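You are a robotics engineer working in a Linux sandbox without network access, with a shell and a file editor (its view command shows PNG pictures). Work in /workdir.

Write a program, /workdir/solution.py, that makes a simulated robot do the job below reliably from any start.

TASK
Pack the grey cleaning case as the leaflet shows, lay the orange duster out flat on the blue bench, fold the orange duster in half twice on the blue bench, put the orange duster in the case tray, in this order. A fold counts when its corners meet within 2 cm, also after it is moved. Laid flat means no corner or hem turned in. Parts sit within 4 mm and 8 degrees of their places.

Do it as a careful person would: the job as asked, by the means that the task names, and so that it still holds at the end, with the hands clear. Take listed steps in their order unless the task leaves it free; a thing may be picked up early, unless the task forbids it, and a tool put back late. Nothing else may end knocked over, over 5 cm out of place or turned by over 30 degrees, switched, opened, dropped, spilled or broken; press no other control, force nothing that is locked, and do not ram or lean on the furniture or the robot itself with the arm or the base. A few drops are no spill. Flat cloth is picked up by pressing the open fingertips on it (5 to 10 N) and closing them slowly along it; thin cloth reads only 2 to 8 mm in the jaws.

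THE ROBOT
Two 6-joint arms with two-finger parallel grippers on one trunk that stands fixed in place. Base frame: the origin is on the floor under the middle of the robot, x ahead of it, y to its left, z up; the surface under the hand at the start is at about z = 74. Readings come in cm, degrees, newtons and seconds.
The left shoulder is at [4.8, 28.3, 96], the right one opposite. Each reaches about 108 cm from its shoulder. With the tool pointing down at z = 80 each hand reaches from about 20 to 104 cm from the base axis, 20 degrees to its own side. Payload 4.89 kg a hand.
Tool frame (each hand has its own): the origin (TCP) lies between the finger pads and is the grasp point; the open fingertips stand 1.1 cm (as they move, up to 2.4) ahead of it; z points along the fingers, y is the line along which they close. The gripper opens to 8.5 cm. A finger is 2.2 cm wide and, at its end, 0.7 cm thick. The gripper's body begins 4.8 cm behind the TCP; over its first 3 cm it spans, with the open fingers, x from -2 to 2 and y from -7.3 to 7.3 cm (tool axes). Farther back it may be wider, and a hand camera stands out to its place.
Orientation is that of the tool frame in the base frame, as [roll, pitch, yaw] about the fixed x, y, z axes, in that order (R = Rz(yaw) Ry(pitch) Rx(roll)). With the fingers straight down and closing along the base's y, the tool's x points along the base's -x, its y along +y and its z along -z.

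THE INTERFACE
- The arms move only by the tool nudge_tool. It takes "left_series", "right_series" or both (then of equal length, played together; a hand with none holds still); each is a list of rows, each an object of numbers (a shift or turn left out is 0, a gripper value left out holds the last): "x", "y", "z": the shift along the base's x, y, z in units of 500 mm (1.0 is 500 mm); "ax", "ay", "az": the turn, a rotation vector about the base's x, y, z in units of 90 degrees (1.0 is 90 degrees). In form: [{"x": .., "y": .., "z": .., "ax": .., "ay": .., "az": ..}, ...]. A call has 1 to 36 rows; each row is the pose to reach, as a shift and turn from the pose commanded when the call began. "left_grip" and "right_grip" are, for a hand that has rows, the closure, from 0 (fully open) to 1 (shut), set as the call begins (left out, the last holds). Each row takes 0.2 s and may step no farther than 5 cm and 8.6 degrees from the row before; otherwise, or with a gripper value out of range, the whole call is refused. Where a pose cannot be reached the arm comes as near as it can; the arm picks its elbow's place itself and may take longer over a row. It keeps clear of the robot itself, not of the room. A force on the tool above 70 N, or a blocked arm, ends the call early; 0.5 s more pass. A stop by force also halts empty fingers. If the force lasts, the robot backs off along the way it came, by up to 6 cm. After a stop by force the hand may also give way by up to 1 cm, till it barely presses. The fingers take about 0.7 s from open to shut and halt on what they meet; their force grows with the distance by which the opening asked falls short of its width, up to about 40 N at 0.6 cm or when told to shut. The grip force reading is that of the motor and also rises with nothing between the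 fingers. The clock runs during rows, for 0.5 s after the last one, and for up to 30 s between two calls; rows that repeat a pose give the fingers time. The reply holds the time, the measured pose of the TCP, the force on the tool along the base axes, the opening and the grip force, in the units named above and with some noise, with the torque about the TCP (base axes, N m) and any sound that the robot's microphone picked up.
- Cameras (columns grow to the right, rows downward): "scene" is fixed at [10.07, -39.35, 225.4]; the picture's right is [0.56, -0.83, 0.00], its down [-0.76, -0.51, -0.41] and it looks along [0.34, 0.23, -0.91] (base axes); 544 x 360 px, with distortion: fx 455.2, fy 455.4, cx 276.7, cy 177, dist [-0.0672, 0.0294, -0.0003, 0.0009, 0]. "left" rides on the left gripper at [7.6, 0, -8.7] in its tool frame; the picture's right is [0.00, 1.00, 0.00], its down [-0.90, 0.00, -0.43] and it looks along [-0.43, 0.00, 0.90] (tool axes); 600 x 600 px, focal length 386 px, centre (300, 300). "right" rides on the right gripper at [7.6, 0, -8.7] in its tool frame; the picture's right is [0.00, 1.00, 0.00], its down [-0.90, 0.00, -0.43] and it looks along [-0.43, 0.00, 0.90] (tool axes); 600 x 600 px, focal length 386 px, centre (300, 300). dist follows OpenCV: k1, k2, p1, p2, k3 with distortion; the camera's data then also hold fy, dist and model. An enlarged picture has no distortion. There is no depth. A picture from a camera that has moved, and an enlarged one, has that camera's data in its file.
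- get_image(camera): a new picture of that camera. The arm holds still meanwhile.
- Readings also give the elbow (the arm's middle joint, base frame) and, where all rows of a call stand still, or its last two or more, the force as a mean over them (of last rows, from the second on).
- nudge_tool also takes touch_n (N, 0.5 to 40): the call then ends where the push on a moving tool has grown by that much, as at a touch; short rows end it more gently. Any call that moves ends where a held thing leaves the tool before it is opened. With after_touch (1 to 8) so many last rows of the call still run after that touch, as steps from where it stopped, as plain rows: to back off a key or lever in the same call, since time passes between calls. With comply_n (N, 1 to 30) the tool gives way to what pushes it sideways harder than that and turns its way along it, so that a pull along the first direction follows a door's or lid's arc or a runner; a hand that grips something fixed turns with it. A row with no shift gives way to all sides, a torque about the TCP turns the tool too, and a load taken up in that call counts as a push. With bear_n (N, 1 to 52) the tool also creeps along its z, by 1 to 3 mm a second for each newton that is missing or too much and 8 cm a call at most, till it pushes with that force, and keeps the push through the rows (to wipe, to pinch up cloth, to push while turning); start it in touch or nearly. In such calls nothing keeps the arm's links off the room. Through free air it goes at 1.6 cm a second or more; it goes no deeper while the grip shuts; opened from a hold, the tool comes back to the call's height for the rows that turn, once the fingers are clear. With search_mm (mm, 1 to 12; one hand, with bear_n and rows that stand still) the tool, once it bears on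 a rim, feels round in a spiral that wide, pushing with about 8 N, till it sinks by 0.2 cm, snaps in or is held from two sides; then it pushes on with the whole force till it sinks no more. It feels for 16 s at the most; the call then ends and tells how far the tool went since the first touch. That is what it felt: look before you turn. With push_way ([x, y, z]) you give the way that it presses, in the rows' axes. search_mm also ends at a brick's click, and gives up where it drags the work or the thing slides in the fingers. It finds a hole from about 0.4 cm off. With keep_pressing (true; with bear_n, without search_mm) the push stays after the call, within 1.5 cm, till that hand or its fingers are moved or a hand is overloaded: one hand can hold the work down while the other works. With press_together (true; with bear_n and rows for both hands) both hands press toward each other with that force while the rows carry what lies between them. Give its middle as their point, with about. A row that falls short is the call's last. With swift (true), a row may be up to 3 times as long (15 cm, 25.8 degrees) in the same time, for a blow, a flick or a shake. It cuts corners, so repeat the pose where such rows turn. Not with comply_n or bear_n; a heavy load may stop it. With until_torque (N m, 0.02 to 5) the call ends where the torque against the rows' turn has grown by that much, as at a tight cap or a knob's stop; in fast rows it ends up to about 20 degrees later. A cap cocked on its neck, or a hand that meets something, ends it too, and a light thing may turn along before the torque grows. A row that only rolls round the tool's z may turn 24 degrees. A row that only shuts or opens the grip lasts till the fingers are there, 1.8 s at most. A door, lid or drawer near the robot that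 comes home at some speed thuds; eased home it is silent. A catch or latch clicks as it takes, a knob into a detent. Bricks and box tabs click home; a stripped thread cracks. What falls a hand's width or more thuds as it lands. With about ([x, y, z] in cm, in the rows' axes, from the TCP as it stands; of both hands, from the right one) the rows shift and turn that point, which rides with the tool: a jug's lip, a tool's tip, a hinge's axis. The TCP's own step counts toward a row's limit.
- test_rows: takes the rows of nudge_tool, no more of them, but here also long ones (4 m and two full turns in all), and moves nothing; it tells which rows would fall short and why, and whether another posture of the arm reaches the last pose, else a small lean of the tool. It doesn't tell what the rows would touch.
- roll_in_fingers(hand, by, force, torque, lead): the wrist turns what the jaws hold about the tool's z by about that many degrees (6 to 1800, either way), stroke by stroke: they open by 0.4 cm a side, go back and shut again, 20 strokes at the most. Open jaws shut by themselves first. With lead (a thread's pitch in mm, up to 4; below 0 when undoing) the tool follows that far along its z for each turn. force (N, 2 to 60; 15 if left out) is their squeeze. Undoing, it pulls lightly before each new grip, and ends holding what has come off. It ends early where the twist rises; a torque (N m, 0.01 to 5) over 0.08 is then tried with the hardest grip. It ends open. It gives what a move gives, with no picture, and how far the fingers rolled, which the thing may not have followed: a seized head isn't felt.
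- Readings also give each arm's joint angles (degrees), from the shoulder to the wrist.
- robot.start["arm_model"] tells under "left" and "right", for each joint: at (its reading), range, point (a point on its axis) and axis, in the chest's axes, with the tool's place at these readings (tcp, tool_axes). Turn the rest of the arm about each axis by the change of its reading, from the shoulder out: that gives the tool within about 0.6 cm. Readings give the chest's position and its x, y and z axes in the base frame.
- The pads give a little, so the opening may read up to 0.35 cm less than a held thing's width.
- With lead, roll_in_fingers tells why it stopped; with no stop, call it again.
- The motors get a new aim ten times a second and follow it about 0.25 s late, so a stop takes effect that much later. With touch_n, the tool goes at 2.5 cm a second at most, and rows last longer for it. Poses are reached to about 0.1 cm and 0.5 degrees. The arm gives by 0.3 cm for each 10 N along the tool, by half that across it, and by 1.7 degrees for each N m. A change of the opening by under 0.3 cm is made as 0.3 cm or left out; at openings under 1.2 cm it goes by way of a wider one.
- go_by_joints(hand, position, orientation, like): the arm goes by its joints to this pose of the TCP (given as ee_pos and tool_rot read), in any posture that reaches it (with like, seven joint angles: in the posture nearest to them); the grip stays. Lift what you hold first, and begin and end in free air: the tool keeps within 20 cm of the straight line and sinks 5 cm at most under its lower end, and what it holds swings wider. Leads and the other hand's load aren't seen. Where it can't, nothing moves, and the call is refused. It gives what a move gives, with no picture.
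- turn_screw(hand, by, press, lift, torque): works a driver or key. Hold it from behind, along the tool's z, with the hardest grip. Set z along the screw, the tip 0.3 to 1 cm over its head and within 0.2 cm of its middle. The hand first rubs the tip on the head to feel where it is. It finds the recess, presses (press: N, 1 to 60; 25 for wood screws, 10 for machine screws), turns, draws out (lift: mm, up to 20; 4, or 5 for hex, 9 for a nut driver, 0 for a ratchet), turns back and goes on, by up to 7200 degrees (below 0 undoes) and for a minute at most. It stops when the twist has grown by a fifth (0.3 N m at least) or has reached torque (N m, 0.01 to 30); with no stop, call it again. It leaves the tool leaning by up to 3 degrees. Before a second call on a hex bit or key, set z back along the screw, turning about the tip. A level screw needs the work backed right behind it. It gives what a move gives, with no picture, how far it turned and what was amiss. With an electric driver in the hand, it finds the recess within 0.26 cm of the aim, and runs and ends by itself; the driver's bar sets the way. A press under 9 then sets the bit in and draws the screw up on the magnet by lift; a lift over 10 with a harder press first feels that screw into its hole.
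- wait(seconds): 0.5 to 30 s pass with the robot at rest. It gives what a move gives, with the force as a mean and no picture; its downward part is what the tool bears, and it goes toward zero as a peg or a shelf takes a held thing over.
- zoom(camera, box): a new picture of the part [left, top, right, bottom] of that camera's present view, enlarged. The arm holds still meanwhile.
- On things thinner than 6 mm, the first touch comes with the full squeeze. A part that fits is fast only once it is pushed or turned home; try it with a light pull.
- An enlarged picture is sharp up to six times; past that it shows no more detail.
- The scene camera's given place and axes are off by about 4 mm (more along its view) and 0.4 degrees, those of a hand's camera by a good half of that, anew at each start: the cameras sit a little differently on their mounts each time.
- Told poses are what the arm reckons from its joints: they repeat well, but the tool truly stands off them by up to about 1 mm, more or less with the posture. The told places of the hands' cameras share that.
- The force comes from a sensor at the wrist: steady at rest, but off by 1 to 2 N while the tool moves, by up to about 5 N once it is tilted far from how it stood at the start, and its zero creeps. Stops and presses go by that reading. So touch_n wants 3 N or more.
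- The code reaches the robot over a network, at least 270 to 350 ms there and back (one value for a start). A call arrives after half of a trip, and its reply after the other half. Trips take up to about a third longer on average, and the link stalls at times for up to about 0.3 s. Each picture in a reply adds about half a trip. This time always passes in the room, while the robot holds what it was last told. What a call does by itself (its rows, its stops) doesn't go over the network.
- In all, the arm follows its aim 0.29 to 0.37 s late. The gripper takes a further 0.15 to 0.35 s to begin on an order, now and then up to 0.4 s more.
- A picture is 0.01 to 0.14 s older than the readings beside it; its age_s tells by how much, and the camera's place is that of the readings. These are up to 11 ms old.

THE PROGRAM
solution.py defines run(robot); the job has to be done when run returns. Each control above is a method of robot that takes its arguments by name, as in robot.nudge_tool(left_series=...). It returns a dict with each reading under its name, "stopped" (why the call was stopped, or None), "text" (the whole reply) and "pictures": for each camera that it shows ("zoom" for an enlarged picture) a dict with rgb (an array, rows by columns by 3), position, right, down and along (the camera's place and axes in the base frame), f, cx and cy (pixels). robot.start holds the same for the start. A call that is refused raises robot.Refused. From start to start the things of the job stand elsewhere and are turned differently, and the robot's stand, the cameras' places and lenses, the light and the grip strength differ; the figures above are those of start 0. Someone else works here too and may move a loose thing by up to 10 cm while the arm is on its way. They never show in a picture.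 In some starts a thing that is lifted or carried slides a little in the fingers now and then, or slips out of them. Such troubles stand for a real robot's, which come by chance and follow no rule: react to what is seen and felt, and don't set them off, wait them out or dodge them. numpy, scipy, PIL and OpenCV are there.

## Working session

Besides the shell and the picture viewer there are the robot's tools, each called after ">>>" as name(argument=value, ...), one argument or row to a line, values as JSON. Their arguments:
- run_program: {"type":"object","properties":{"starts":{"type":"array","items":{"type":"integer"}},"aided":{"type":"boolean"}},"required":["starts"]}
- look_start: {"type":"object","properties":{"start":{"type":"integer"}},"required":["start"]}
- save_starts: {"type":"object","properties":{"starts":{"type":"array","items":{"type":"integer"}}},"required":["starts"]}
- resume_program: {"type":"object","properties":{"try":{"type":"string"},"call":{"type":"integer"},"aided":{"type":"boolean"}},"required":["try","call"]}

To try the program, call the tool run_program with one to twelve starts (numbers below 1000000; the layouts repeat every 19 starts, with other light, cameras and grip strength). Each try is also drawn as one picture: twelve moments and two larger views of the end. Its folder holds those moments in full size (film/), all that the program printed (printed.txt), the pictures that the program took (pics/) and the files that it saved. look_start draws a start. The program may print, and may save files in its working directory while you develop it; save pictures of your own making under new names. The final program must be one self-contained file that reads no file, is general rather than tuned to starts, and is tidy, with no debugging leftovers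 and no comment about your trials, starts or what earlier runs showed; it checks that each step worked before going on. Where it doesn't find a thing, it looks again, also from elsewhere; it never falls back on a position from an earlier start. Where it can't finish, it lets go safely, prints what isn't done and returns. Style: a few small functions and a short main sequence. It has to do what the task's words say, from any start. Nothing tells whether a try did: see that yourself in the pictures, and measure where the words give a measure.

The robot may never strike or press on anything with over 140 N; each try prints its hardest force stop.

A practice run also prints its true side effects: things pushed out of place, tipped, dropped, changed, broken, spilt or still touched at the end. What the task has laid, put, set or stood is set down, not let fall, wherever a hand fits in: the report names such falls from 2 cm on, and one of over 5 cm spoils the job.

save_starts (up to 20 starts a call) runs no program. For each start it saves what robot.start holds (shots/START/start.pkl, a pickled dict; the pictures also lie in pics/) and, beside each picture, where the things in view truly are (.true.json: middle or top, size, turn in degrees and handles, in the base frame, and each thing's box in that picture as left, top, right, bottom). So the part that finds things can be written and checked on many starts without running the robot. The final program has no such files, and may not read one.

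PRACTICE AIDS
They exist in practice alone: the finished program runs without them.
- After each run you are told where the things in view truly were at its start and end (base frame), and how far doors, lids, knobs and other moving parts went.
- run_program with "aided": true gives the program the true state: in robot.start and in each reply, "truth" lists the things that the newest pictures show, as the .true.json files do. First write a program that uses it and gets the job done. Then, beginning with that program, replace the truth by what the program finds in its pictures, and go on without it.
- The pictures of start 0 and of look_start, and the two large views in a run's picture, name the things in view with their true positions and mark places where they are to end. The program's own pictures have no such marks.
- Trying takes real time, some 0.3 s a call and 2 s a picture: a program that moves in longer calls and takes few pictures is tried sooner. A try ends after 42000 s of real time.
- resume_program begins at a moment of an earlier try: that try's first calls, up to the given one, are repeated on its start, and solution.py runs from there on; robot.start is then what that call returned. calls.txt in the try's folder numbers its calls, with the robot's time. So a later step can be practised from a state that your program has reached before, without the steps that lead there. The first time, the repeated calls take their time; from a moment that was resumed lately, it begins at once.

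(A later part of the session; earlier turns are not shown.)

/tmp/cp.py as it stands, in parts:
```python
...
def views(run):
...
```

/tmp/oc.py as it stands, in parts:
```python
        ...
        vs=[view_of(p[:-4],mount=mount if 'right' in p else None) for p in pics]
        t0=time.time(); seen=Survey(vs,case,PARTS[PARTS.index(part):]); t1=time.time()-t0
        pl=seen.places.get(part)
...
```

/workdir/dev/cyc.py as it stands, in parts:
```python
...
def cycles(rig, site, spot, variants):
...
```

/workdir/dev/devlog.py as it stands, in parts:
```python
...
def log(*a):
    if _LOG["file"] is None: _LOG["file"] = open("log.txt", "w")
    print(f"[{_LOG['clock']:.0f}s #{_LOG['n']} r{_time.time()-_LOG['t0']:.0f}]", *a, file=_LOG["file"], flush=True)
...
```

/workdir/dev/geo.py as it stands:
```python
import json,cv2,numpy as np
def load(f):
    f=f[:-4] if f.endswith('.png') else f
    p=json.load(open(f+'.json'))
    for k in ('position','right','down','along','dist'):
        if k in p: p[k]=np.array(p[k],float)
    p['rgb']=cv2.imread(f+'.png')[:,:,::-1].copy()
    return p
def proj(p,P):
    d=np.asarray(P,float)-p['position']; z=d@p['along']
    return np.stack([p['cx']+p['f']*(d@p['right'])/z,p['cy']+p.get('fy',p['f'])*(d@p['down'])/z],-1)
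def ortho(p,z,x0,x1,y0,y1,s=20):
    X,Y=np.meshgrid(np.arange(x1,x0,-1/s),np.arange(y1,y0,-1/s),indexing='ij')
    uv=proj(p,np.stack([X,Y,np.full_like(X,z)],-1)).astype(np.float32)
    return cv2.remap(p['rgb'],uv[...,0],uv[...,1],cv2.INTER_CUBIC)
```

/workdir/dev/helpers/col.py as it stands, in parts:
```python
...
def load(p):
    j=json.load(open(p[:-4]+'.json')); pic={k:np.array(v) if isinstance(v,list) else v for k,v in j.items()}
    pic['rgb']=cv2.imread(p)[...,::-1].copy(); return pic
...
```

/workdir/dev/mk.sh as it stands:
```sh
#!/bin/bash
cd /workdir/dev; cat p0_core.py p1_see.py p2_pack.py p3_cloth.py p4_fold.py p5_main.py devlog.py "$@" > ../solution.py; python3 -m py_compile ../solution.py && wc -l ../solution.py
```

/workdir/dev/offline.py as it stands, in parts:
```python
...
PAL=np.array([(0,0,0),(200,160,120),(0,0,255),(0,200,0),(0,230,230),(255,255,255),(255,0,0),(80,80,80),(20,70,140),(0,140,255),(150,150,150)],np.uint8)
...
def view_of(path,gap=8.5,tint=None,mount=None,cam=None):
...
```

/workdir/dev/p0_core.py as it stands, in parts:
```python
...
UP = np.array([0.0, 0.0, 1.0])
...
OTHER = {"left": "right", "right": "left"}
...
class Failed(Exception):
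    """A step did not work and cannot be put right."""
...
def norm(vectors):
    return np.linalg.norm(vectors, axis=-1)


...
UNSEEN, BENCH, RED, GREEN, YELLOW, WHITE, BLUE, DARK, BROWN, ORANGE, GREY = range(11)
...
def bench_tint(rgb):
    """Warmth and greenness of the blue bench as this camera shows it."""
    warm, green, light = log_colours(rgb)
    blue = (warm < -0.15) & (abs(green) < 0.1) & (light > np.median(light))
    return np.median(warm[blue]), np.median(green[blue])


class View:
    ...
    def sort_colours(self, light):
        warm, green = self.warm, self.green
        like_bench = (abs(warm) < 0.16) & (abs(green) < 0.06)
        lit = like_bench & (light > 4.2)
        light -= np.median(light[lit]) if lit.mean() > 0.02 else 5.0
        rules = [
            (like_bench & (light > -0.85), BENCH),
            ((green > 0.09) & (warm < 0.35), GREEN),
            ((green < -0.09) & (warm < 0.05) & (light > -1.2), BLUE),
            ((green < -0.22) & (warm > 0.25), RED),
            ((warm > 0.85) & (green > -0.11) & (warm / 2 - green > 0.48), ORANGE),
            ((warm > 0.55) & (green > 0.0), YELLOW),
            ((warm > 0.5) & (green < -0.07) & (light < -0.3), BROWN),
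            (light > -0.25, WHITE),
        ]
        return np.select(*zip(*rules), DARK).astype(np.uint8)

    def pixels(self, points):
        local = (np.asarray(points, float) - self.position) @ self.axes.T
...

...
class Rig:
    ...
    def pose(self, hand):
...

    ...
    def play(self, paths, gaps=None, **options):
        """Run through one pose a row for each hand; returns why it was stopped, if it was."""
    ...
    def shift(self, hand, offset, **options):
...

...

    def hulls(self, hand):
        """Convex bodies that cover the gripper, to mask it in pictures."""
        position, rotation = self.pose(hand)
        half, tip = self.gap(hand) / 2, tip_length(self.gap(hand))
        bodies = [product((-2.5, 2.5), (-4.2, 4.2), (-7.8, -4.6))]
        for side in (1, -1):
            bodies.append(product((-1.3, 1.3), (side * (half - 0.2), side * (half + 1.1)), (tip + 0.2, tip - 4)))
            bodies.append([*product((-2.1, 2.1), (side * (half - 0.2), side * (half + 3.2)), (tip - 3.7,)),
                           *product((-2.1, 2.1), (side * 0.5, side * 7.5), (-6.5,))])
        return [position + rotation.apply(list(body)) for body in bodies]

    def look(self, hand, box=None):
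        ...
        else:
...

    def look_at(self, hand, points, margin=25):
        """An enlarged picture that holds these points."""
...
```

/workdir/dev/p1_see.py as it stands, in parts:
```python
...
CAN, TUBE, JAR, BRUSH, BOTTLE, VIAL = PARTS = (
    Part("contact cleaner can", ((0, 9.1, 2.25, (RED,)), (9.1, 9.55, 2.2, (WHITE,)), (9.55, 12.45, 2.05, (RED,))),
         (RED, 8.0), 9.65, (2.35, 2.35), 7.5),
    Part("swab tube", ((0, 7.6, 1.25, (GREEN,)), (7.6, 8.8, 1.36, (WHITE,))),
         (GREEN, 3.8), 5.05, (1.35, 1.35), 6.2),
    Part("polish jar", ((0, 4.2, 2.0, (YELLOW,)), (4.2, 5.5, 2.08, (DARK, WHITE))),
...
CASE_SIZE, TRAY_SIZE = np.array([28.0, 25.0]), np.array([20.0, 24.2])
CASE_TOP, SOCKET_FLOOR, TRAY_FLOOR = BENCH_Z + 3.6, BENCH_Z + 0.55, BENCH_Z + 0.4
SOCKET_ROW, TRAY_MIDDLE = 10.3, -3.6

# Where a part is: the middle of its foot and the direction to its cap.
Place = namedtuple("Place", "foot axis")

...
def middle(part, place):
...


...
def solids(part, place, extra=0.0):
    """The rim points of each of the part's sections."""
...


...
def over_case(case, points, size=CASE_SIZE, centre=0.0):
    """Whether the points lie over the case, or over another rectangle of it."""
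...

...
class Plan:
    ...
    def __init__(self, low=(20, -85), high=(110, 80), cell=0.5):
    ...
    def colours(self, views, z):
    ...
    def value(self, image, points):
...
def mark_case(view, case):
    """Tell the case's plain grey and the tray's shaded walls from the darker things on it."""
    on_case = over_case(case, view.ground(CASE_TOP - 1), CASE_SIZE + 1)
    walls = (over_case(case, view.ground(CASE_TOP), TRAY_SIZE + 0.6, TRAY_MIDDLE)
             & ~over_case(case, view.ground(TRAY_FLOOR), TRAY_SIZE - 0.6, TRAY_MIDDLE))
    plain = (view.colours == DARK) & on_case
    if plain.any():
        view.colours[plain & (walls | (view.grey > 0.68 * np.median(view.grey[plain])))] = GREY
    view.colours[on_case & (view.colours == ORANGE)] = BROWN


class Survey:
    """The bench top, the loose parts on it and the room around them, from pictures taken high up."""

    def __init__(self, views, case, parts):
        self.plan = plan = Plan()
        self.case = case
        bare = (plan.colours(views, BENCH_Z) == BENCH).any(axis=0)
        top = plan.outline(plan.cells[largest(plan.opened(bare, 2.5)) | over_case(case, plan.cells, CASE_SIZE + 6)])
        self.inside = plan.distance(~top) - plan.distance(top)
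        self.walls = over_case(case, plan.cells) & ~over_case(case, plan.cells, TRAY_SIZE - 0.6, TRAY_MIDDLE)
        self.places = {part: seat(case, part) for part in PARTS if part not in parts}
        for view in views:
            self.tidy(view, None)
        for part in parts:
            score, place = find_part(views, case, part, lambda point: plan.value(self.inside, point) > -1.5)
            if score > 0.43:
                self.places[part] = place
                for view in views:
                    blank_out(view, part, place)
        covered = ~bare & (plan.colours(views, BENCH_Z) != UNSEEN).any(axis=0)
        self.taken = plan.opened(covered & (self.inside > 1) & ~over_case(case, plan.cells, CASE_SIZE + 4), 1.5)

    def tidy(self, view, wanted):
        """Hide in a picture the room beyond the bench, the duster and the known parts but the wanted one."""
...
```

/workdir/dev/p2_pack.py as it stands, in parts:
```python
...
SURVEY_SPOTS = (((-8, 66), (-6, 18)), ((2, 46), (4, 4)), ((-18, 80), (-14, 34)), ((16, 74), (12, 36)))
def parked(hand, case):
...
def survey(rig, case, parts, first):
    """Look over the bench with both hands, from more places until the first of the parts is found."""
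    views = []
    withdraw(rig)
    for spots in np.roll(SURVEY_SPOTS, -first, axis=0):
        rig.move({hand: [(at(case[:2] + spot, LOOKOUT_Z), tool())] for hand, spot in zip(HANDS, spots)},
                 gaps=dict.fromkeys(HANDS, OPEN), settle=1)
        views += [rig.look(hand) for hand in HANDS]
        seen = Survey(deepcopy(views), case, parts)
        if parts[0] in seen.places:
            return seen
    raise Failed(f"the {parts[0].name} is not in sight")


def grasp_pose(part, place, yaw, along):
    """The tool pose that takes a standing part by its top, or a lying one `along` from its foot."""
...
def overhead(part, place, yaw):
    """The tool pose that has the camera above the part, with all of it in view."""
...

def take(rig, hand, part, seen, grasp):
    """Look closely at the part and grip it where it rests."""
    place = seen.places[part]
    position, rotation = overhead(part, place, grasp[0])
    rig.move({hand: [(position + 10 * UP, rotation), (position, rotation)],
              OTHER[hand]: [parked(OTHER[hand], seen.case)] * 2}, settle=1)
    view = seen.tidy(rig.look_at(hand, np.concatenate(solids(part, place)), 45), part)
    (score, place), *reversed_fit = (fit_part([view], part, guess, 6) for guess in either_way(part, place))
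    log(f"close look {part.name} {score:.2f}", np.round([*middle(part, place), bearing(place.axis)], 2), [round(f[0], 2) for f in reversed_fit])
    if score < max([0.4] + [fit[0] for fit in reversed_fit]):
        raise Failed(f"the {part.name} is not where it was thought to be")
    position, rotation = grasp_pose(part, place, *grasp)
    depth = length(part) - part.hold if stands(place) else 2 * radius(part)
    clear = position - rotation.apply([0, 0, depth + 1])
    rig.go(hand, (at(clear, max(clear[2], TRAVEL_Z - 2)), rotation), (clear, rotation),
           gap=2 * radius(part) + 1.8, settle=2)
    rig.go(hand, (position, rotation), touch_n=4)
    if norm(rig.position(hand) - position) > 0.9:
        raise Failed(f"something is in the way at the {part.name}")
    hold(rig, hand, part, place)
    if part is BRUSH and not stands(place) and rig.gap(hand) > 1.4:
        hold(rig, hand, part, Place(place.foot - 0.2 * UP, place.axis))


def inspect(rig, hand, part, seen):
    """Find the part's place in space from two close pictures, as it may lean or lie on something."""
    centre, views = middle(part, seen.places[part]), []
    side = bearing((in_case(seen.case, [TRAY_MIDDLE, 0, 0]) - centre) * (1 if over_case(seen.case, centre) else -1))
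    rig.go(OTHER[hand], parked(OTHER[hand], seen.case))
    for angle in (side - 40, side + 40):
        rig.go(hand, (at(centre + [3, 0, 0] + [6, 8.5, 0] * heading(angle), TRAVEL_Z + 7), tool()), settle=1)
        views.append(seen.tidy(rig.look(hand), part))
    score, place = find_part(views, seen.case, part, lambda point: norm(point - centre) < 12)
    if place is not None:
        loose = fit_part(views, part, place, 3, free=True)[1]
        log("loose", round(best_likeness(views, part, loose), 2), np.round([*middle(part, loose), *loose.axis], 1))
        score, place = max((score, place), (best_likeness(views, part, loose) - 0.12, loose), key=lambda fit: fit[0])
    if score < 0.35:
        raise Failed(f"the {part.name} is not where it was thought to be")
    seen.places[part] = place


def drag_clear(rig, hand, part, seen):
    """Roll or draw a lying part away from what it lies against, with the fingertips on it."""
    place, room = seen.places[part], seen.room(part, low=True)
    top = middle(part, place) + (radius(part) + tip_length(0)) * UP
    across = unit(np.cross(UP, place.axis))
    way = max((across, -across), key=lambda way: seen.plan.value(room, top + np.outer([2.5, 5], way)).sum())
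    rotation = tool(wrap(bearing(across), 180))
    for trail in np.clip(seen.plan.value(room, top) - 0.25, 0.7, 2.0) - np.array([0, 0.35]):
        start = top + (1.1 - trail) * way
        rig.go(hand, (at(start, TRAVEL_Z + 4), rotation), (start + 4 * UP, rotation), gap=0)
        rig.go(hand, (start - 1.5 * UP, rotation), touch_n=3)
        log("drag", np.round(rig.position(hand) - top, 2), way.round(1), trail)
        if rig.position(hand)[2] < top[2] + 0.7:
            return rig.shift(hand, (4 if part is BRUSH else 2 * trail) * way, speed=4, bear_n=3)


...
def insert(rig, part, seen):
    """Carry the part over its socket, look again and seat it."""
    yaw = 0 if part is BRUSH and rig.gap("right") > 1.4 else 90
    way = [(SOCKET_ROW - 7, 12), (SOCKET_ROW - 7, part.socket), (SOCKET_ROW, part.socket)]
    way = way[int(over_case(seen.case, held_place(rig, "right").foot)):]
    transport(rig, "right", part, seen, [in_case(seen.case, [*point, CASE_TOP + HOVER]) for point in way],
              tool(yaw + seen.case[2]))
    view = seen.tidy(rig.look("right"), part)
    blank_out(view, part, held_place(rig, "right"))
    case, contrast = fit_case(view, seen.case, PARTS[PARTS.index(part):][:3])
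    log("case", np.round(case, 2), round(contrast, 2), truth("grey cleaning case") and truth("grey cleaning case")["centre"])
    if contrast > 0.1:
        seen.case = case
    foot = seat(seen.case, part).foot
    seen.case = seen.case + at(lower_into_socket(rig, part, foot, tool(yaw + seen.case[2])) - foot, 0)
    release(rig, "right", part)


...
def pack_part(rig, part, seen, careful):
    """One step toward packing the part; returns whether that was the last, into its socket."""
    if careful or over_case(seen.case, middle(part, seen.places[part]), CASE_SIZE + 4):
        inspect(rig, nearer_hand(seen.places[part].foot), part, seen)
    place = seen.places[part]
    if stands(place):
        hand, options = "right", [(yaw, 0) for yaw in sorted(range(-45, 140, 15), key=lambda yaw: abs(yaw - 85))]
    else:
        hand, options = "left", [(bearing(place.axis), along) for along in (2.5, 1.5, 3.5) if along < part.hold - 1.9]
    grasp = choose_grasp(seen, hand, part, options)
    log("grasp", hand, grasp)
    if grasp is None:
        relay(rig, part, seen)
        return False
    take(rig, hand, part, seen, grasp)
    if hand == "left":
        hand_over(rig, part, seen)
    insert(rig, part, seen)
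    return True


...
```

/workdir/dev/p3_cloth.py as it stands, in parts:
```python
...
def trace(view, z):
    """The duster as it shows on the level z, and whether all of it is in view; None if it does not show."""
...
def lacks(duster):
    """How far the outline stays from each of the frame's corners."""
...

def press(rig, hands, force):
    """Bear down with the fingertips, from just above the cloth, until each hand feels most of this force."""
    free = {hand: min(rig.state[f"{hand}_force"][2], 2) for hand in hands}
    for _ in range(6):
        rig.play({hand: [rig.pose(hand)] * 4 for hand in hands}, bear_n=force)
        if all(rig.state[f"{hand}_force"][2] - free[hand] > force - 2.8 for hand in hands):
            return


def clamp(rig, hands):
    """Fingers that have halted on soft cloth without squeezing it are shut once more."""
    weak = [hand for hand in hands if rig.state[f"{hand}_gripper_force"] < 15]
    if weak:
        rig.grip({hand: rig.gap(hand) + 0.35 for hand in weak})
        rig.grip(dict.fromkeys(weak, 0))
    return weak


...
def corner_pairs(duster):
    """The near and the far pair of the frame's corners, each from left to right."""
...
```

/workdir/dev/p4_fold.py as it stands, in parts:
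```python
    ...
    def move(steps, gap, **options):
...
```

```bash
cd /workdir; cat > /tmp/oc3.py <<'E'
import sys; args=sys.argv[1:]; sys.argv=['x','none']
exec(open('/tmp/oc.py').read())
ims=[]
for a in args:
    run,ns,name=a.split(':')
    part=[P for P in PARTS if name in P.name][0]
    tr={}
    for n,p,t in cp.views(run):
        for q in t or []: tr[q['name']]=q
        if str(n) in ns.split(','):
            v=view_of(p[:-4],tint=bench_tint(load(os.path.dirname(p)+'/000_'+('left' if 'left' in p else 'right'))['rgb'])); c=np.array([q for k,q in tr.items() if name in k][0]['centre'])
            u,w=v.pixels(c).astype(int); h=int(9*v.focal/norm(v.position-c)); 
            pair=[cv2.resize(np.pad(im,((h,h),(h,h),(0,0)))[w:w+2*h,u:u+2*h],(300,300)) for im in (v.picture['rgb'][...,::-1],PAL[v.colours])]
            ims.append(np.vstack(pair))
cv2.imwrite('/workdir/view/a.png',np.hstack(ims))
E
python3 /tmp/oc3.py 080_start9:52,55:can 080_start4:51,83,102,136:can; grep -n "^#25[2-5] " -A21 runs/080_start11/texts.txt | grep "^[0-9]*.#\|right_ee\|right_force\|right_finger\|stopped\|sound" | cut -c1-250;  grep -n "^#\(11[6-9]\|12[0-4]\) " -A21 runs/080_start4/texts.txt | grep "^[0-9]*.#\|right_ee\|right_force\|right_finger\|stopped\|sound" | cut -c1-200
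```

```text
3976:#252 clock: 609.6
3985-right_ee_pos: [73.65, -47.45, 89.36]
3987-right_force: [0.5, -0.4, 0.2]
3989-right_finger_gap: 1.6
3996-stopped in row 1 (right hand): the force on the tool changed by as much as was asked; the commanded pose now lies on the row's line, as far along as the tool got
3997:#253 clock: 614.7
4007-right_ee_pos: [73.64, -47.47, 86.9]
4009-right_force: [1.2, -0.8, 0.0]
4012-right_finger_gap: 1.6
4021:#254 clock: 616.5
4031-right_ee_pos: [73.64, -47.48, 86.9]
4033-right_force: [1.2, -0.9, 0.0]
4036-right_finger_gap: 3.19
4043:#255 clock: 618.4
4052-right_ee_pos: [73.75, -47.45, 96.89]
4054-right_force: [1.0, -0.1, -0.3]
4056-right_finger_gap: 3.19
4063-#256 clock: 621.2
1707:#116 taken
1708:#117 clock: 265.8
1717-right_ee_pos: [63.62, -19.37, 89.64]
1719-right_force: [0.3, 0.4, -0.6]
1721-right_finger_gap: 3.8
1728:#118 clock: 268.5
1737-right_ee_pos: [63.6, -19.31, 86.18]
1739-right_force: [0.7, 0.4, 0.9]
1741-right_finger_gap: 3.75
1748-stopped in row 3 (right hand): the force on the tool changed by as much as was asked; the commanded pose now lies on the row's line, as far along as the tool got
1749:#119 clock: 273.3
1759-right_ee_pos: [63.97, -19.47, 86.23]
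1761-right_force: [1.4, -2.3, 1.1]
1764-right_finger_gap: 1.77
1773:#120 clock: 277.6
1782-right_ee_pos: [53.97, -4.92, 86.27]
1784-right_force: [0.7, 0.5, 0.4]
1786-right_finger_gap: 0.0
1793:#121 clock: 279.4
1803-right_ee_pos: [53.98, -4.93, 86.27]
1805-right_force: [1.0, 0.4, 0.3]
1808-right_finger_gap: 2.48
1816:#122 clock: 281.2
1825-right_ee_pos: [53.98, -4.94, 99.06]
1827-right_force: [0.2, 0.3, 0.0]
1829-right_finger_gap: 2.48
1836:#123 clock: 284.6
1845-right_ee_pos: [43.15, -38.94, 115.93]
1847-right_force: [0.5, 0.6, 0.2]
1849-right_finger_gap: 8.49
1857:#124 clock: 286.6
1866-right_ee_pos: [48.01, -35.96, 116.02]
1868-right_force: [0.1, 0.3, 0.0]
1870-right_finger_gap: 8.49
1877-#125 taken
1878-#126 clock: 289.9
```

View /workdir/view/a.png

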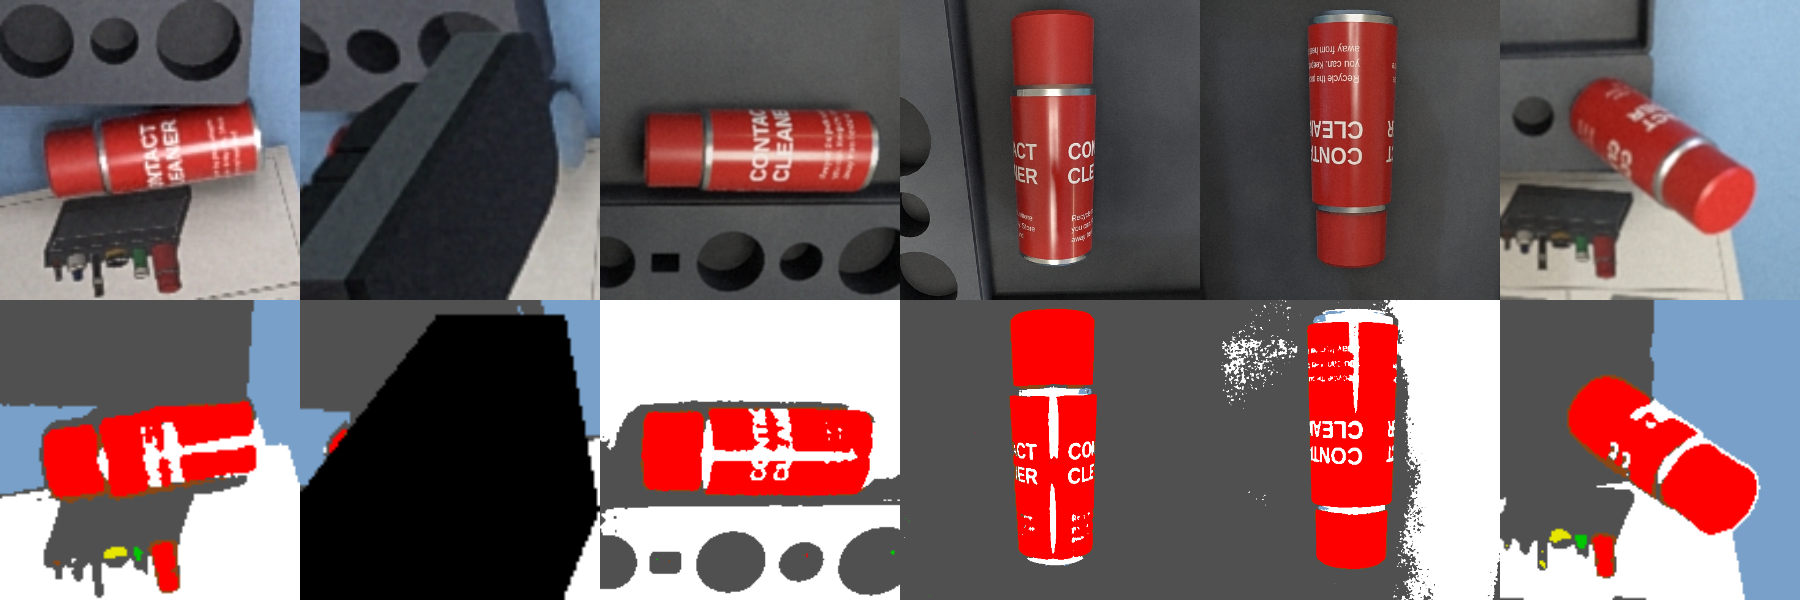

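```bash
cd /workdir/dev; python3 - <<'E'
def edit(name,pairs):
    s=open(name).read()
    for a,b in pairs:
        assert s.count(a)==1,(a,s.count(a))
        s=s.replace(a,b)
    open(name,'w').write(s)
edit('p1_see.py',[
('''    plain = (view.colours == DARK) & on_case
    if plain.any():
        view.colours[plain & (walls | (view.grey > 0.68 * np.median(view.grey[plain])))] = GREY
''','''    plain = np.isin(view.colours, (DARK, WHITE)) & on_case
    if plain.any():
        shade = view.grey / np.median(view.grey[plain])
        view.colours[plain & (walls | (shade > 0.68)) & ((shade < 1.6) | (view.colours == DARK))] = GREY
'''),
('''    def __init__(self, views, case, parts):
''','''    def __init__(self, views, case, parts, least):
'''),
('''lambda point: plan.value(self.inside, point) > -1.5)
            if score > 0.43:''','''lambda point: plan.value(self.inside, point) > -1.5 and point[0] < 100)
            if score > (least if part is parts[0] else SURE):'''),
('''SOCKET_ROW, TRAY_MIDDLE = 10.3, -3.6
''','''SOCKET_ROW, TRAY_MIDDLE = 10.3, -3.6
# The likeness from which a part counts as found, and from which it is worth a closer look.
SURE, LIKELY = 0.43, 0.3
'''),
])
edit('p2_pack.py',[
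('''    for spots in np.roll(SURVEY_SPOTS, -first, axis=0):''','''    for spots, least in zip(np.roll(SURVEY_SPOTS, -first, axis=0), (SURE, SURE, SURE, LIKELY)):'''),
('Survey(deepcopy(views), case, parts)','Survey(deepcopy(views), case, parts, least)'),
('''def take(rig, hand, part, seen, grasp):
    """Look closely at the part and grip it where it rests."""
    place = seen.places[part]
    position, rotation = overhead(part, place, grasp[0])
    rig.move({hand: [(position + 10 * UP, rotation), (position, rotation)],
              OTHER[hand]: [parked(OTHER[hand], seen.case)] * 2}, settle=1)
    view = seen.tidy(rig.look_at(hand, np.concatenate(solids(part, place)), 45), part)
''','''def at_case(part, seen):
    return over_case(seen.case, middle(part, seen.places[part]), CASE_SIZE + 8)


def look_closely(rig, hand, part, seen):
    """The part's place on the bench from an enlarged picture."""
    place = seen.places[part]
    view = seen.tidy(rig.look_at(hand, np.concatenate(solids(part, place)), 45), part)
'''),
('''        raise Failed(f"the {part.name} is not where it was thought to be")
    position, rotation = grasp_pose(part, place, *grasp)
''','''        raise Failed(f"the {part.name} is not where it was thought to be")
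    return place


def take(rig, hand, part, seen, grasp):
    """Grip the part where it rests."""
    position, rotation = overhead(part, seen.places[part], grasp[0])
    rig.move({hand: [(position + 10 * UP, rotation), (position, rotation)],
              OTHER[hand]: [parked(OTHER[hand], seen.case)] * 2}, settle=1)
    place = seen.places[part] if at_case(part, seen) else look_closely(rig, hand, part, seen)
    position, rotation = grasp_pose(part, place, *grasp)
'''),
('if careful or over_case(seen.case, middle(part, seen.places[part]), CASE_SIZE + 4):','if careful or at_case(part, seen):'),
('    if score < 0.35:\n        raise','    if score < LIKELY:\n        raise'),
('''            return rig.shift(hand, (4 if part is BRUSH else 2 * trail) * way, speed=4, bear_n=3)
''','''            rig.press([hand], 5)
            return rig.shift(hand, (4 if part is BRUSH else 2 * trail) * way, speed=4, bear_n=5)
'''),
('way = [(SOCKET_ROW - 7, 12), (SOCKET_ROW - 7, part.socket)','way = [(SOCKET_ROW - 12, 12), (SOCKET_ROW - 8, part.socket)'),
])
s=open('p3_cloth.py').read()
a=s.index('def press('); b=s.index('def clamp(')
s=s[:a]+s[b:]
import re
s=re.sub(r'\bpress\(rig, ','rig.press(',s); open('p3_cloth.py','w').write(s)
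s=open('p4_fold.py').read(); s=re.sub(r'\bpress\(rig, ','rig.press(',s); open('p4_fold.py','w').write(s)
edit('p0_core.py',[('''    def hulls(self, hand):''','''    def press(self, hands, force):
        """Bear down with the fingertips, from just above the work, until each hand feels most of this force."""
        free = {hand: min(self.state[f"{hand}_force"][2], 2) for hand in hands}
        for _ in range(6):
            self.play({hand: [self.pose(hand)] * 4 for hand in hands}, bear_n=force)
            if all(self.state[f"{hand}_force"][2] - free[hand] > force - 2.8 for hand in hands):
                return

    def hulls(self, hand):''')])
E
grep -n "press(" p*.py; sed -i 's/PARTS\[PARTS.index(part):\])/PARTS[PARTS.index(part):],0.3)/; s/07\[0-8\]/0[78][0-8]/' /tmp/oc.py; cd /workdir; grep -n "do not meet" -B4 runs/078_start97/log.txt | cut -c1-230;  python3 - <<'E'
import cv2,numpy as np,sys
sys.path.insert(0,'/tmp'); import cp
ims=[cv2.imread(p) for n,p,t in cp.views('078_start97') if (280<=n<=287 or 494<=n<=501) and 'zoom' not in p]
print(len(ims)); cv2.imwrite('view/a.png',np.hstack([cv2.resize(i,(450,450)) for i in ims[:4]]))
E
```

```text
p0_core.py:271:    def press(self, hands, force):
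p2_pack.py:266:            rig.press([hand], 5)
p3_cloth.py:163:        rig.press(empty, PINCH_FORCE)
p3_cloth.py:328:    rig.press(spots, 5)
p3_cloth.py:340:    rig.press(HANDS, 6)
p4_fold.py:44:        rig.press(HANDS, SLIDING_FORCE)
p4_fold.py:135:        rig.press(["right"], SLIDING_FORCE)
121-[670s #277 r1488] REC 1 one 0.4 2 [[35.4, -3.7, 0.3], [35.7, 25.9, 0.4], [35.7, 26.2, 0.2], [35.4, -3.4, 0.1]] [14.7 29.8] [0.5 0.4 0.5 0.2]
122-[698s #285 r1553] duster 291 sides [25.2 14.4 19.5 14.8] [28.7 24.2] ('open', 0.52, 'z', [-0.2, 0.4, 0.2, -0.3], 0.8)
123-[698s #285 r1553] beyond [2.3 2.2]
124-[698s #286 r1554] REC 1 turned 0.4! 2 [[32.5, 14.1, -0.2], [62.0, 14.3, 0.4], [62.4, 14.3, 0.2], [32.8, 14.1, -0.3]] [14.8 25.3] [0.4 0.2 0.4 5.5]
125:[698s #286 r1554] FAILED: the duster's corners do not meet
--
182-[1234s #491 r3474] REC 2 one 1.2 2 [[35.5, -3.9, 0.8], [36.0, 25.5, 1.3], [35.6, 26.1, 0.4], [35.4, -3.6, 0.2]] [14.6 29.9] [0.3 0.5 0.5 0.3]
183-[1262s #499 r3567] duster 284 sides [14.5 19.3 14.1 21.3] [23.9 25.6] ('open', 0.52, 'z', [0.1, 1.3, 0.5, -0.5], 1.3)
184-[1262s #499 r3567] beyond [2.3 2.3]
185-[1262s #500 r3568] REC 2 turned 1.0! 2 [[32.6, 14.1, 0.1], [62.0, 14.1, 1.3], [62.5, 14.5, 0.5], [33.0, 14.2, -0.5]] [21.7 14.9] [0.3 0.3 2.2 0.3]
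186:[1262s #500 r3568] FAILED: the duster's corners do not meet
2
```

View /workdir/view/a.png

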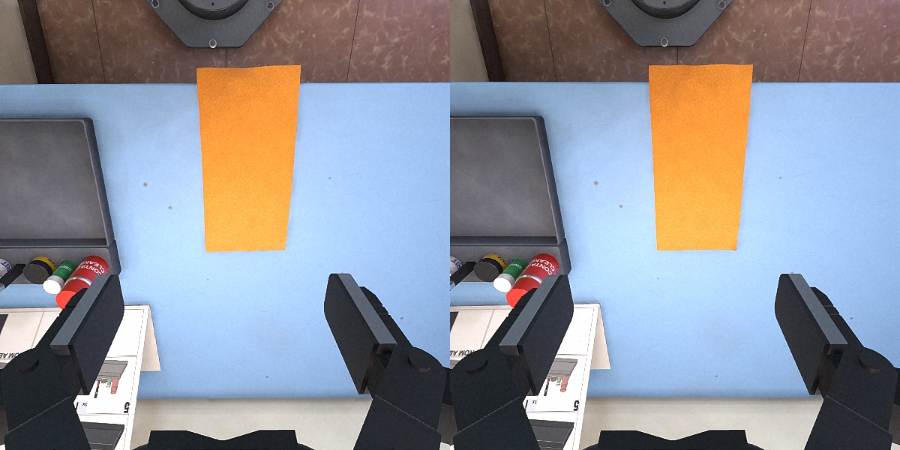

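```bash
cd /workdir; cat > /tmp/t10.py <<'E'
import sys,os; sys.path[:0]=['/tmp','/workdir/dev']; os.chdir('/workdir/dev')
import cp
from offline import *
for n,p,t in cp.views('078_start97'):
    if n in (285,499):
        v=view_of(p[:-4])
        for y in (110,180,240,280,320):
            print(n,y,v.picture['rgb'][y,330],v.colours[y,330],round(float(v.warm[y,330]),2),round(float(v.green[y,330]),2),round(float(v.warm[y,330]/2-v.green[y,330]),2))
        m=(v.colours==YELLOW); m[:,150:]=0
        print('jar',m.sum(),np.percentile((v.warm/2-v.green)[m],[5,50,95]).round(2),np.percentile(v.picture['rgb'][...,0][m],[5,50,95]))
        m=(v.colours==YELLOW); m[:,:250]=0
        print('dus',m.sum(),np.percentile((v.warm/2-v.green)[m],[1,5,50,95]).round(2),np.percentile(v.picture['rgb'][...,0][m],[1,5,50,95]))
E
python3 /tmp/t10.py
```

```text
285 110 [233 140  55] 9 1.74 0.2 0.67
285 180 [255 163  65] 9 1.67 0.23 0.6
285 240 [255 183  77] 9 1.54 0.27 0.5
285 280 [253 183  79] 4 1.45 0.26 0.47
285 320 [250 183  82] 4 1.42 0.25 0.46
jar 4192 [0.26 0.28 0.37] [ 76. 115. 131.]
dus 6964 [0.29 0.39 0.46 0.48] [216. 232. 255. 255.]
499 110 [230 136  50] 9 1.78 0.21 0.68
499 180 [253 159  61] 9 1.68 0.24 0.6
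499 240 [255 183  76] 9 1.57 0.27 0.51
499 280 [254 190  84] 4 1.38 0.26 0.43
499 320 [255 193  87] 4 1.42 0.27 0.44
jar 4402 [0.26 0.27 0.38] [ 84. 117. 132.]
dus 7586 [0.3  0.39 0.46 0.48] [220. 234. 254. 255.]
```

```bash
cd /workdir/dev; python3 - <<'E'
s=open('p0_core.py').read()
a='''        rules = [
'''
assert s.count(a)==1
s=s.replace(a,'''        glaring = self.picture["rgb"][..., 0] > 235
        rules = [
''').replace("(warm / 2 - green > 0.48), ORANGE)","(warm / 2 - green > 0.48 - 0.15 * glaring), ORANGE)")
open('p0_core.py','w').write(s)
E
cd /workdir; python3 /tmp/t10.py | head -7; python3 - <<'E'
import glob,re,json,numpy as np
for d in sorted(glob.glob('runs/07[5-8]_start*')):
    try: L=open(d+'/log.txt').read().splitlines()
    except: continue
    cur={}
    for l in L:
        m=re.search(r'REC (\d+) (two|slid|tray) ([\d.]+)(!?) \d+ (\[\[.*\]\]) \[(.*?)\] \[(.*?)\]',l)
        h=re.search(r'corner height (\S+)',l)
        if h: cur['h']=h.group(1)
        if m:
            c=np.array(json.loads(m.group(5))); xy=max(np.hypot(*(a-b)[:2]) for a in c for b in c)
            if m.group(2)=='two':
                if cur: print(d[5:8],d[14:],cur)
                cur={}
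            cur[m.group(2)]=f"{m.group(3)}{m.group(4)} xy{xy:.1f} z{np.ptp(c[:,2]):.1f} "+'/'.join(sorted(m.group(6).split()))+f" L{max(map(float,m.group(7).split()))}"
    if cur: print(d[5:8],d[14:],cur)
E
```

```text
285 110 [233 140  55] 9 1.74 0.2 0.67
285 180 [255 163  65] 9 1.67 0.23 0.6
285 240 [255 183  77] 9 1.54 0.27 0.5
285 280 [253 183  79] 9 1.45 0.26 0.47
285 320 [250 183  82] 9 1.42 0.25 0.46
jar 4192 [0.26 0.28 0.37] [ 76. 115. 131.]
dus 475 [0.25 0.28 0.35 0.45] [162.16 208.   226.   242.  ]
075 60 {'two': '1.2 xy1.1 z0.5 14.9/15.3 L0.6', 'slid': '1.2 xy1.1 z0.5 15.2/15.6 L0.9', 'tray': '1.3 xy1.2 z0.9 15.4/15.5 L0.8'}
077 76 {'two': '0.7 xy0.4 z0.6 15./15.2 L0.5', 'slid': '0.8 xy0.4 z0.7 14.9/15. L0.6', 'tray': '0.7 xy0.5 z0.6 15.1/15.4 L0.5'}
077 77 {'two': '2.0 xy1.4 z1.5 14.7/15.2 L0.4', 'slid': '2.1 xy1.4 z1.6 14.9/15. L0.7', 'tray': '2.2 xy2.0 z1.1 15.1/15.3 L0.6'}
077 78 {'two': '0.8 xy0.8 z0.3 15./15.3 L0.6', 'slid': '0.9 xy0.7 z0.7 15.2/15.2 L0.6', 'tray': '1.0 xy0.9 z0.4 15.1/15.4 L0.6'}
077 79 {'two': '0.5 xy0.3 z0.4 14.8/15.1 L0.7', 'slid': '1.1 xy0.4 z1.1 14.9/15.2 L0.5', 'tray': '0.6 xy0.5 z0.4 15.2/15.4 L0.6'}
077 80 {'two': '1.1 xy0.5 z1.1 15.2/15.4 L0.8', 'slid': '1.1 xy0.4 z1.1 15./15.2 L0.5', 'tray': '0.8 xy0.6 z0.8 15.1/15.2 L0.5'}
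077 81 {'two': '1.3 xy0.6 z1.1 15.1/15.1 L0.7', 'slid': '1.3 xy0.7 z1.1 14.9/15. L0.4', 'tray': '1.7 xy0.9 z1.5 15./15.3 L0.5'}
077 82 {'two': '2.0 xy1.4 z1.4 15.1/15.4 L0.7', 'slid': '2.2 xy1.4 z1.7 15.3/15.3 L0.7', 'tray': '2.0 xy1.1 z1.7 15.3/15.6 L0.8'}
077 83 {'two': '0.9 xy0.6 z0.7 15.1/15.2 L0.5', 'slid': '0.9 xy0.6 z0.6 15.1/15.2 L0.5', 'tray': '1.2 xy0.9 z0.7 15./15.3 L0.5'}
077 84 {'two': '0.7 xy0.4 z0.7 15./15.3 L0.5', 'slid': '0.9 xy0.3 z0.8 15./15.2 L0.4', 'tray': '0.7 xy0.5 z0.5 14.9/15.2 L0.4'}
077 85 {'two': '0.9 xy0.7 z0.7 14.9/15.4 L0.5', 'slid': '0.9 xy0.6 z0.7 15.1/15.4 L0.6', 'tray': '1.2 xy0.7 z1.0 15.3/15.4 L0.5'}
077 86 {'two': '0.9 xy0.6 z0.7 15.1/15.2 L0.7', 'slid': '1.0 xy0.6 z0.9 15.1/15.1 L0.5', 'tray': '1.0 xy0.6 z0.8 14.9/15.3 L0.6'}
077 87 {'two': '1.3 xy0.4 z1.3 14.9/15.1 L0.4', 'slid': '2.2 xy0.8 z2.1 15./15. L0.6', 'tray': '2.1 xy0.9 z1.9 15./15.3 L0.7'}
078 88 {'two': '1.2 xy0.9 z0.8 14.8/15.2 L0.7', 'h': '0.93', 'slid': '1.4 xy1.0 z1.0 14.9/15. L0.5', 'tray': '1.1 xy0.7 z0.8 15./15.3 L0.6'}
078 89 {'two': '1.3 xy0.4 z1.3 14.8/15.2 L0.4', 'h': '1.41'}
078 89 {'two': '1.8 xy0.6 z1.7 14.9/15.1 L0.4', 'h': '2.04'}
078 89 {'two': '1.4 xy1.1 z0.9 14.6/15.2 L0.5', 'h': '0.97', 'slid': '1.8 xy1.1 z1.5 14.9/14.9 L0.4', 'tray': '1.6 xy1.3 z0.9 14.9/15.1 L0.6'}
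078 90 {'two': '1.2 xy1.0 z0.7 14.9/15. L0.4', 'h': '0.85', 'slid': '1.5 xy1.0 z1.1 14.9/15. L0.5', 'tray': '1.3 xy1.1 z0.8 14.9/15.3 L0.5'}
078 91 {'two': '2.1 xy1.8 z1.1 15.2/15.2 L0.5', 'h': '1.4', 'slid': '2.6 xy1.8 z1.9 15.2/15.5 L0.7', 'tray': '2.1 xy1.5 z1.4 15.3/15.6 L0.6'}
078 93 {'two': '0.6 xy0.4 z0.5 15.1/15.2 L0.6', 'h': '0.84', 'slid': '0.9 xy0.5 z0.8 15.1/15.1 L0.6', 'tray': '0.7 xy0.6 z0.4 15.3/15.3 L0.7'}
078 94 {'two': '3.0 xy2.1 z2.4 15.1/15.4 L1.3', 'h': '2.55'}
078 94 {'two': '2.7 xy2.6 z1.3 15./15.7 L1.4', 'h': '1.56'}
078 94 {'two': '0.9 xy0.5 z0.8 15.1/15.4 L0.7', 'h': '0.87', 'slid': '1.3 xy0.6 z1.2 14.9/15.2 L0.5', 'tray': '1.2 xy0.9 z0.8 15./15.6 L0.7'}
078 95 {'two': '0.7 xy0.5 z0.7 14.9/15.2 L0.5', 'h': '0.85', 'slid': '1.1 xy0.5 z1.1 15.1/15.2 L0.7', 'tray': '0.8 xy0.5 z0.7 15.1/15.3 L0.5'}
078 96 {'two': '0.9 xy0.5 z0.7 14.9/15.2 L0.6', 'h': '1.35', 'slid': '0.9 xy0.5 z0.8 15./15.2 L0.7', 'tray': '0.7 xy0.3 z0.6 15.3/15.4 L0.8'}
078 97 {'two': '0.9 xy0.5 z0.8 15.1/15.2 L0.8', 'h': '0.9', 'slid': '1.5 xy0.5 z1.5 14.8/15.1 L1.5', 'tray': '0.6 xy0.6 z0.6 15.3/15.3 L0.8'}
078 98 {'two': '1.3 xy1.2 z0.9 15.1/15.2 L0.8', 'h': '1.16', 'slid': '1.2 xy1.1 z0.8 15.2/15.4 L0.6', 'tray': '1.2 xy1.1 z1.1 15.4/15.5 L0.6'}
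078 99 {'two': '1.0 xy0.5 z1.0 14.8/15.2 L0.5', 'h': '1.27', 'slid': '1.6 xy0.4 z1.6 15.1/15.1 L0.6', 'tray': '1.3 xy0.7 z1.3 15./15.2 L0.5'}
```

```bash
cd /workdir; cat > /tmp/ov2.py <<'E'
import sys,os,glob,json; sys.path[:0]=['/tmp','/workdir/dev']; os.chdir('/workdir/dev')
import cp
from offline import *
rows=[]
for d in sorted(glob.glob('/workdir/runs/07[3-8]_start*')):
    run=os.path.basename(d)
    if not os.path.exists(d+'/cycles.jsonl'): continue
    L=open(d+'/log.txt').read(); m=re.search(r'calibration \[(.*?)\]',L)
    mount=np.array(m.group(1).split(),float)[:6] if m else None
    V=cp.views(run); C=[json.loads(l) for l in open(d+'/cycles.jsonl')]
    for i,r in enumerate(C):
        if r['stage']!='two' or r['pairs']<6: continue
        p=[p for n,p,t in V if n<r['call'] and 'zoom' not in p][-1]
        du,_=trace(view_of(p[:-4],mount=mount if 'right' in p else None),74.2)
        near,far=corner_pairs(du); c=np.array(r['corners']); prev=np.array(C[i-1]['corners'])
        moved=np.argsort(prev[:,0])[:2]; stay=np.argsort(prev[:,0])[2:]
        over=c[moved].mean(axis=0)-c[stay].mean(axis=0)
        tray=[q['miss'] for q in C[i+1:i+3] if q['stage']=='tray']
        rows.append((round(float(norm(far-near).mean()),2),round(float(norm(near[0]-near[1])),2),round(lacks(du).max(),1),*over.round(1),r['miss'],tray,run[:3]+run[9:],round(du.area)))
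for r in sorted(rows): print(*r)
E
python3 /tmp/ov2.py
```

```text
14.64 15.16 0.5 -0.5 0.0 0.6 1.4 [1.6] 07889 216
14.71 15.45 0.8 0.8 -0.4 0.7 1.3 [1.5] 07359 214
14.72 15.24 0.4 -0.8 0.4 0.8 2.0 [2.2] 07777 217
14.78 15.25 0.4 0.1 -0.0 0.8 1.3 [] 07889 218
14.82 15.14 0.7 -0.0 -0.2 0.3 0.5 [0.6] 07779 217
14.84 15.16 0.7 -0.4 -0.0 0.5 1.2 [1.1] 07888 216
14.84 15.21 0.5 0.1 -0.2 0.8 1.0 [1.3] 07899 217
14.84 15.23 0.8 0.2 -0.5 0.2 0.8 [0.9] 07375 216
14.88 15.06 0.4 -0.2 0.1 0.7 1.3 [2.1] 07787 218
14.89 14.99 0.4 -0.3 -0.1 0.5 1.2 [1.3] 07890 216
14.9 15.18 0.6 0.5 -0.1 0.6 0.9 [0.7] 07896 217
14.91 15.06 0.4 -0.4 -0.4 1.5 1.8 [] 07889 216
14.92 15.23 0.5 -0.1 0.2 0.4 0.7 [0.8] 07895 219
14.93 15.42 0.5 0.4 0.3 0.6 0.9 [1.2] 07785 222
14.95 15.26 0.5 0.1 0.2 0.4 0.7 [0.7] 07784 221
14.96 15.4 0.5 1.3 0.0 0.3 1.4 [1.3] 07369 222
14.97 15.26 0.6 -0.3 0.3 0.2 0.8 [1.0] 07778 221
14.97 15.54 0.6 1.0 0.3 0.8 1.9 [2.0] 07362 223
15.01 15.16 0.5 0.0 0.1 0.4 0.7 [0.7] 07776 221
15.01 15.66 1.4 1.9 -1.6 0.3 2.7 [] 07894 224
15.02 15.13 0.7 -0.2 0.1 0.3 0.7 [2.7] 07366 221
15.03 15.34 0.8 0.7 0.2 0.2 1.3 [1.0] 07358 220
15.04 15.27 0.5 0.4 0.1 0.9 1.3 [1.7] 07368 221
15.04 15.28 0.6 1.1 -0.2 0.8 1.6 [1.3] 07368 220
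15.06 15.2 0.6 1.2 -0.2 0.4 1.8 [2.3] 07360 221
15.07 15.18 0.8 0.8 -0.4 0.5 1.3 [1.2] 07898 219
15.08 15.33 0.6 -0.4 0.4 0.9 2.0 [1.8] 07360 223
15.09 15.44 1.3 0.9 -1.1 1.1 3.0 [] 07894 222
15.11 15.11 0.7 -0.5 0.2 0.7 1.3 [1.7] 07781 218
15.11 15.2 0.7 0.0 -0.1 0.4 0.9 [1.0] 07786 221
15.11 15.35 1.0 1.6 -0.1 0.1 1.8 [1.5] 07359 220
15.13 15.15 0.9 0.5 -0.1 0.7 1.1 [1.1] 07357 219
15.13 15.35 0.7 0.7 -0.2 1.0 1.8 [1.6] 07366 222
15.14 15.23 0.5 -0.1 0.2 0.4 0.9 [1.2] 07783 222
15.14 15.37 0.7 1.1 -0.4 1.1 2.0 [2.0] 07782 219
15.16 15.1 0.7 0.2 -0.1 0.4 0.7 [0.7] 07361 219
15.17 15.24 0.5 1.3 -0.4 0.7 2.1 [2.1] 07891 220
15.18 15.13 0.6 -0.1 0.0 0.3 0.6 [0.7] 07893 222
15.25 15.21 0.8 -0.2 0.2 0.4 0.9 [0.6] 07897 221
15.27 15.33 0.8 -0.2 0.6 0.5 1.2 [1.1] 07363 225
15.36 15.2 0.8 0.1 0.2 0.6 1.1 [0.8] 07780 223
15.45 15.09 0.7 0.0 0.0 0.5 0.9 [1.2] 07894 221
15.62 15.76 0.8 0.4 0.0 0.3 1.2 [1.3] 07560 231
```

```bash
cd /workdir; cat /tmp/seq.py | head -40; python3 /tmp/seq.py 078 | cut -c1-1500
```

```text
import sys,re,glob
for run in sorted(glob.glob(f'/workdir/runs/{sys.argv[1]}_*')):
    out=[]
    for l in open(run+'/log.txt'):
        n=re.search(r'#(\d+)',l)[1]; b=l.split('] ',1)[1]
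        if b.startswith('duster'):
            m=re.search(r"'open', ([\d.]+)",b); out.append(str(round(100*float(m[1]))) if m else str(round(float(b.split()[1])/8.47)))
        elif b.startswith('hem') and len(b.split())>4: out.append('h')
        elif b.startswith('draw'): out.append('d')
        elif b.startswith('smooth'): out.append('s')
        elif b.startswith('VARIANT'): out.append('\n   ['+','.join(re.findall(r': ([^,}]+)',b))+']')
        elif b.startswith('REC'):
            p=b.split()
            if p[2]=='flat': out.append(f'<flat#{n}>')
            else: out[-1]=f'{p[2]}:{p[3]}'
        elif b.startswith('FAILED'): out.append('F('+b[12:34].strip()+')#'+n)
        elif b.startswith('STOP'): out.append('S#'+n)
        elif b.startswith('pinched'):
            g=re.findall(r"\], ([\d.]+),",b)
            if any(float(x)<0.135 for x in g): out.append('x')
    print(run.split('start')[1],' '.join(out))
88 
   [] 22 d 32 d 53 h 92 h 80 99 s 98 <flat#202> one:1.0 turned:1.1 two:1.2 slid:1.4 tray:1.1
89 
   [] 29 d 43 h 49 h 67 h 86 h 80 h 74 97 s 98 <flat#254> one:0.7 turned:1.2 two:1.3 F(duster's corners stand)#304 
   [] 26 d 48 h 47 h 44 h 70 h 70 91 h F(hands do not get to th)#389 91 h 78 100 s 98 h 89 h 76 100 s 99 <flat#494> one:0.5 turned:0.5 two:1.8 F(duster's corners stand)#546 
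   [] 27 d x 30 d 42 h x 39 h 33 d 42 h x x x F(fingers did not pick u)#632 41 h d 43 h 44 h 40 h d 38 h 73 h 62 h 93 h 79 97 h 81 98 h 80 h 77 98 h 81 98 h 79 97 s 96 h 80 97 s 97 h 80 d 42 h x x 72 h 78 97 s 98 h 81 98 s 99 h 80 99 s 99 h 85 h 77 99 s 98 h 80 100 s 99 h 83 h 78 98 s 98 d 46 h 71 h 77 99 s 99 <flat#1363> one:2.1 turned:2.1 two:1.4 slid:1.8 tray:1.6
90 S#50 F(swab tube did not get)#50 F(left hand missed the d)#101 S#111 F(dusting brush did not)#111 S#164 F(spirit bottle did not)#164 
   [] 21 d 32 d 48 h 47 h 76 h 81 98 s 100 <flat#290> one:0.8 turned:0.8 two:1.2 slid:1.5 tray:1.3
91 S#54 F(polish jar did not get)#54 S#149 F(dial oil vial did not)#149 
   [] 23 d 47 h x 74 h 81 100 s 98 <flat#238> one:1.0 turned:1.0 two:2.1 slid:2.6 tray:2.1
92 F(left hand missed the p)#53 S#76 F(polish jar did not get)#76 S#117 F(dusting brush did not)#117
93 F(left hand missed the d)#83 
   [] 25 d 33 d 44 h 68 h 57 h x 43 h 30 d 45 h 38 h S#264 x x x F(fingers did not pick u)#274 39 h 43 d x 52 h 44 h 82 h 76 98 s 96 h 85 h 79 100 s 100 <flat#434> one:0.8 turned:0.8 two:0.6 slid:0.9 tray:0.7
94 S#57 F(polish jar did not get)#57 S#85 F(dusting brush slipped)#85 
   [] 22 d 43 h x 46 h 39 h 34 d 39 h 35 d 37 h 53 h 51 h 89 h 77 98 s 99 <flat#337> one:1.0 turned:1.8 two:3.0 F(duster's corners stand)#387 
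   [] 27 d 43 h 92 h 80 98 s 99 <flat#458> one:1.2 turned:1.7 two:2.7 F(duster's corners stand)#508 
   [] 27 d 44 h 36 h 50 h 48 h 44 h 32 d 46 h 42 h 32 d 46 h 56 h 77 h 74 95 s 95 h 83 h 80 98 s 98 <flat#789> one:1.1 turned:1.0 two:0.9 27 slid:1.3 tray:1.2
95 S#71 F(dusting brush did not)#71 S#124 F(dial oil vial did not)#124 S#134 F(right hand missed the)#150 F(right hand missed the)#164 F(right hand missed the)#178 S#179 S#193 F(dial oil vial did not)#193 S#234 F(dial oil vial did not)#234 S#257 
   [] 22 d 35 d 57 h 48 h 83 h 86 h 79 89 h 78 h 72 100 s 100 <flat#406> one:0.9 turned:0.9 two:0.7 slid:1.1 tray:0.8
96 S#71 F(dusting brush did not)#71 
   [] 24 d 30 d 56 h 61 h 92 h 84 99 s 100 h x x x F(fingers did not pick u)#241 83 h 81 98 s 98 h x x 80 h 82 98 s 98 <flat#344> one:0.4 turned:0.5 two:0.9 slid:0.9 tray:0.7
97 
   [] 20 d 42 h x 37 d x 56 h 58 h 84 h 77 98 s 98 <flat#260> one:0.4 turned:0.4! F(duster's corners do no)#286 
   [] 52 51 h 46 h 49 h 49 h 51 d 51 h x 84 h 85 h 81 98 h 84 h 78 100 s 99 <flat#474> one:1.2 turned:1.0! F(duster's corners do no)#500 
   [] 52 51 h 50 h 50 h 52 h 51 d x 52 h 45 h 81 h 81 99 s 99 <flat#651> one:0.9 turned:0.7 two:0.9 slid:1.5 tray:0.6
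98 
   [] 23 d 36 h x x 62 h 77 h 93 s 97 <flat#211> one:0.5 turned:1.2 two:1.3 slid:1.2 tray:1.2
99 
   [] 20 d 35 d 42 h 43 h 60 h 64 h 83 h 84 h 84 h 68 88 h 81 h 77 100 s 99 <flat#342> one:0.5 turned:0.7 two:1.0 slid:1.6 tray:1.3
```

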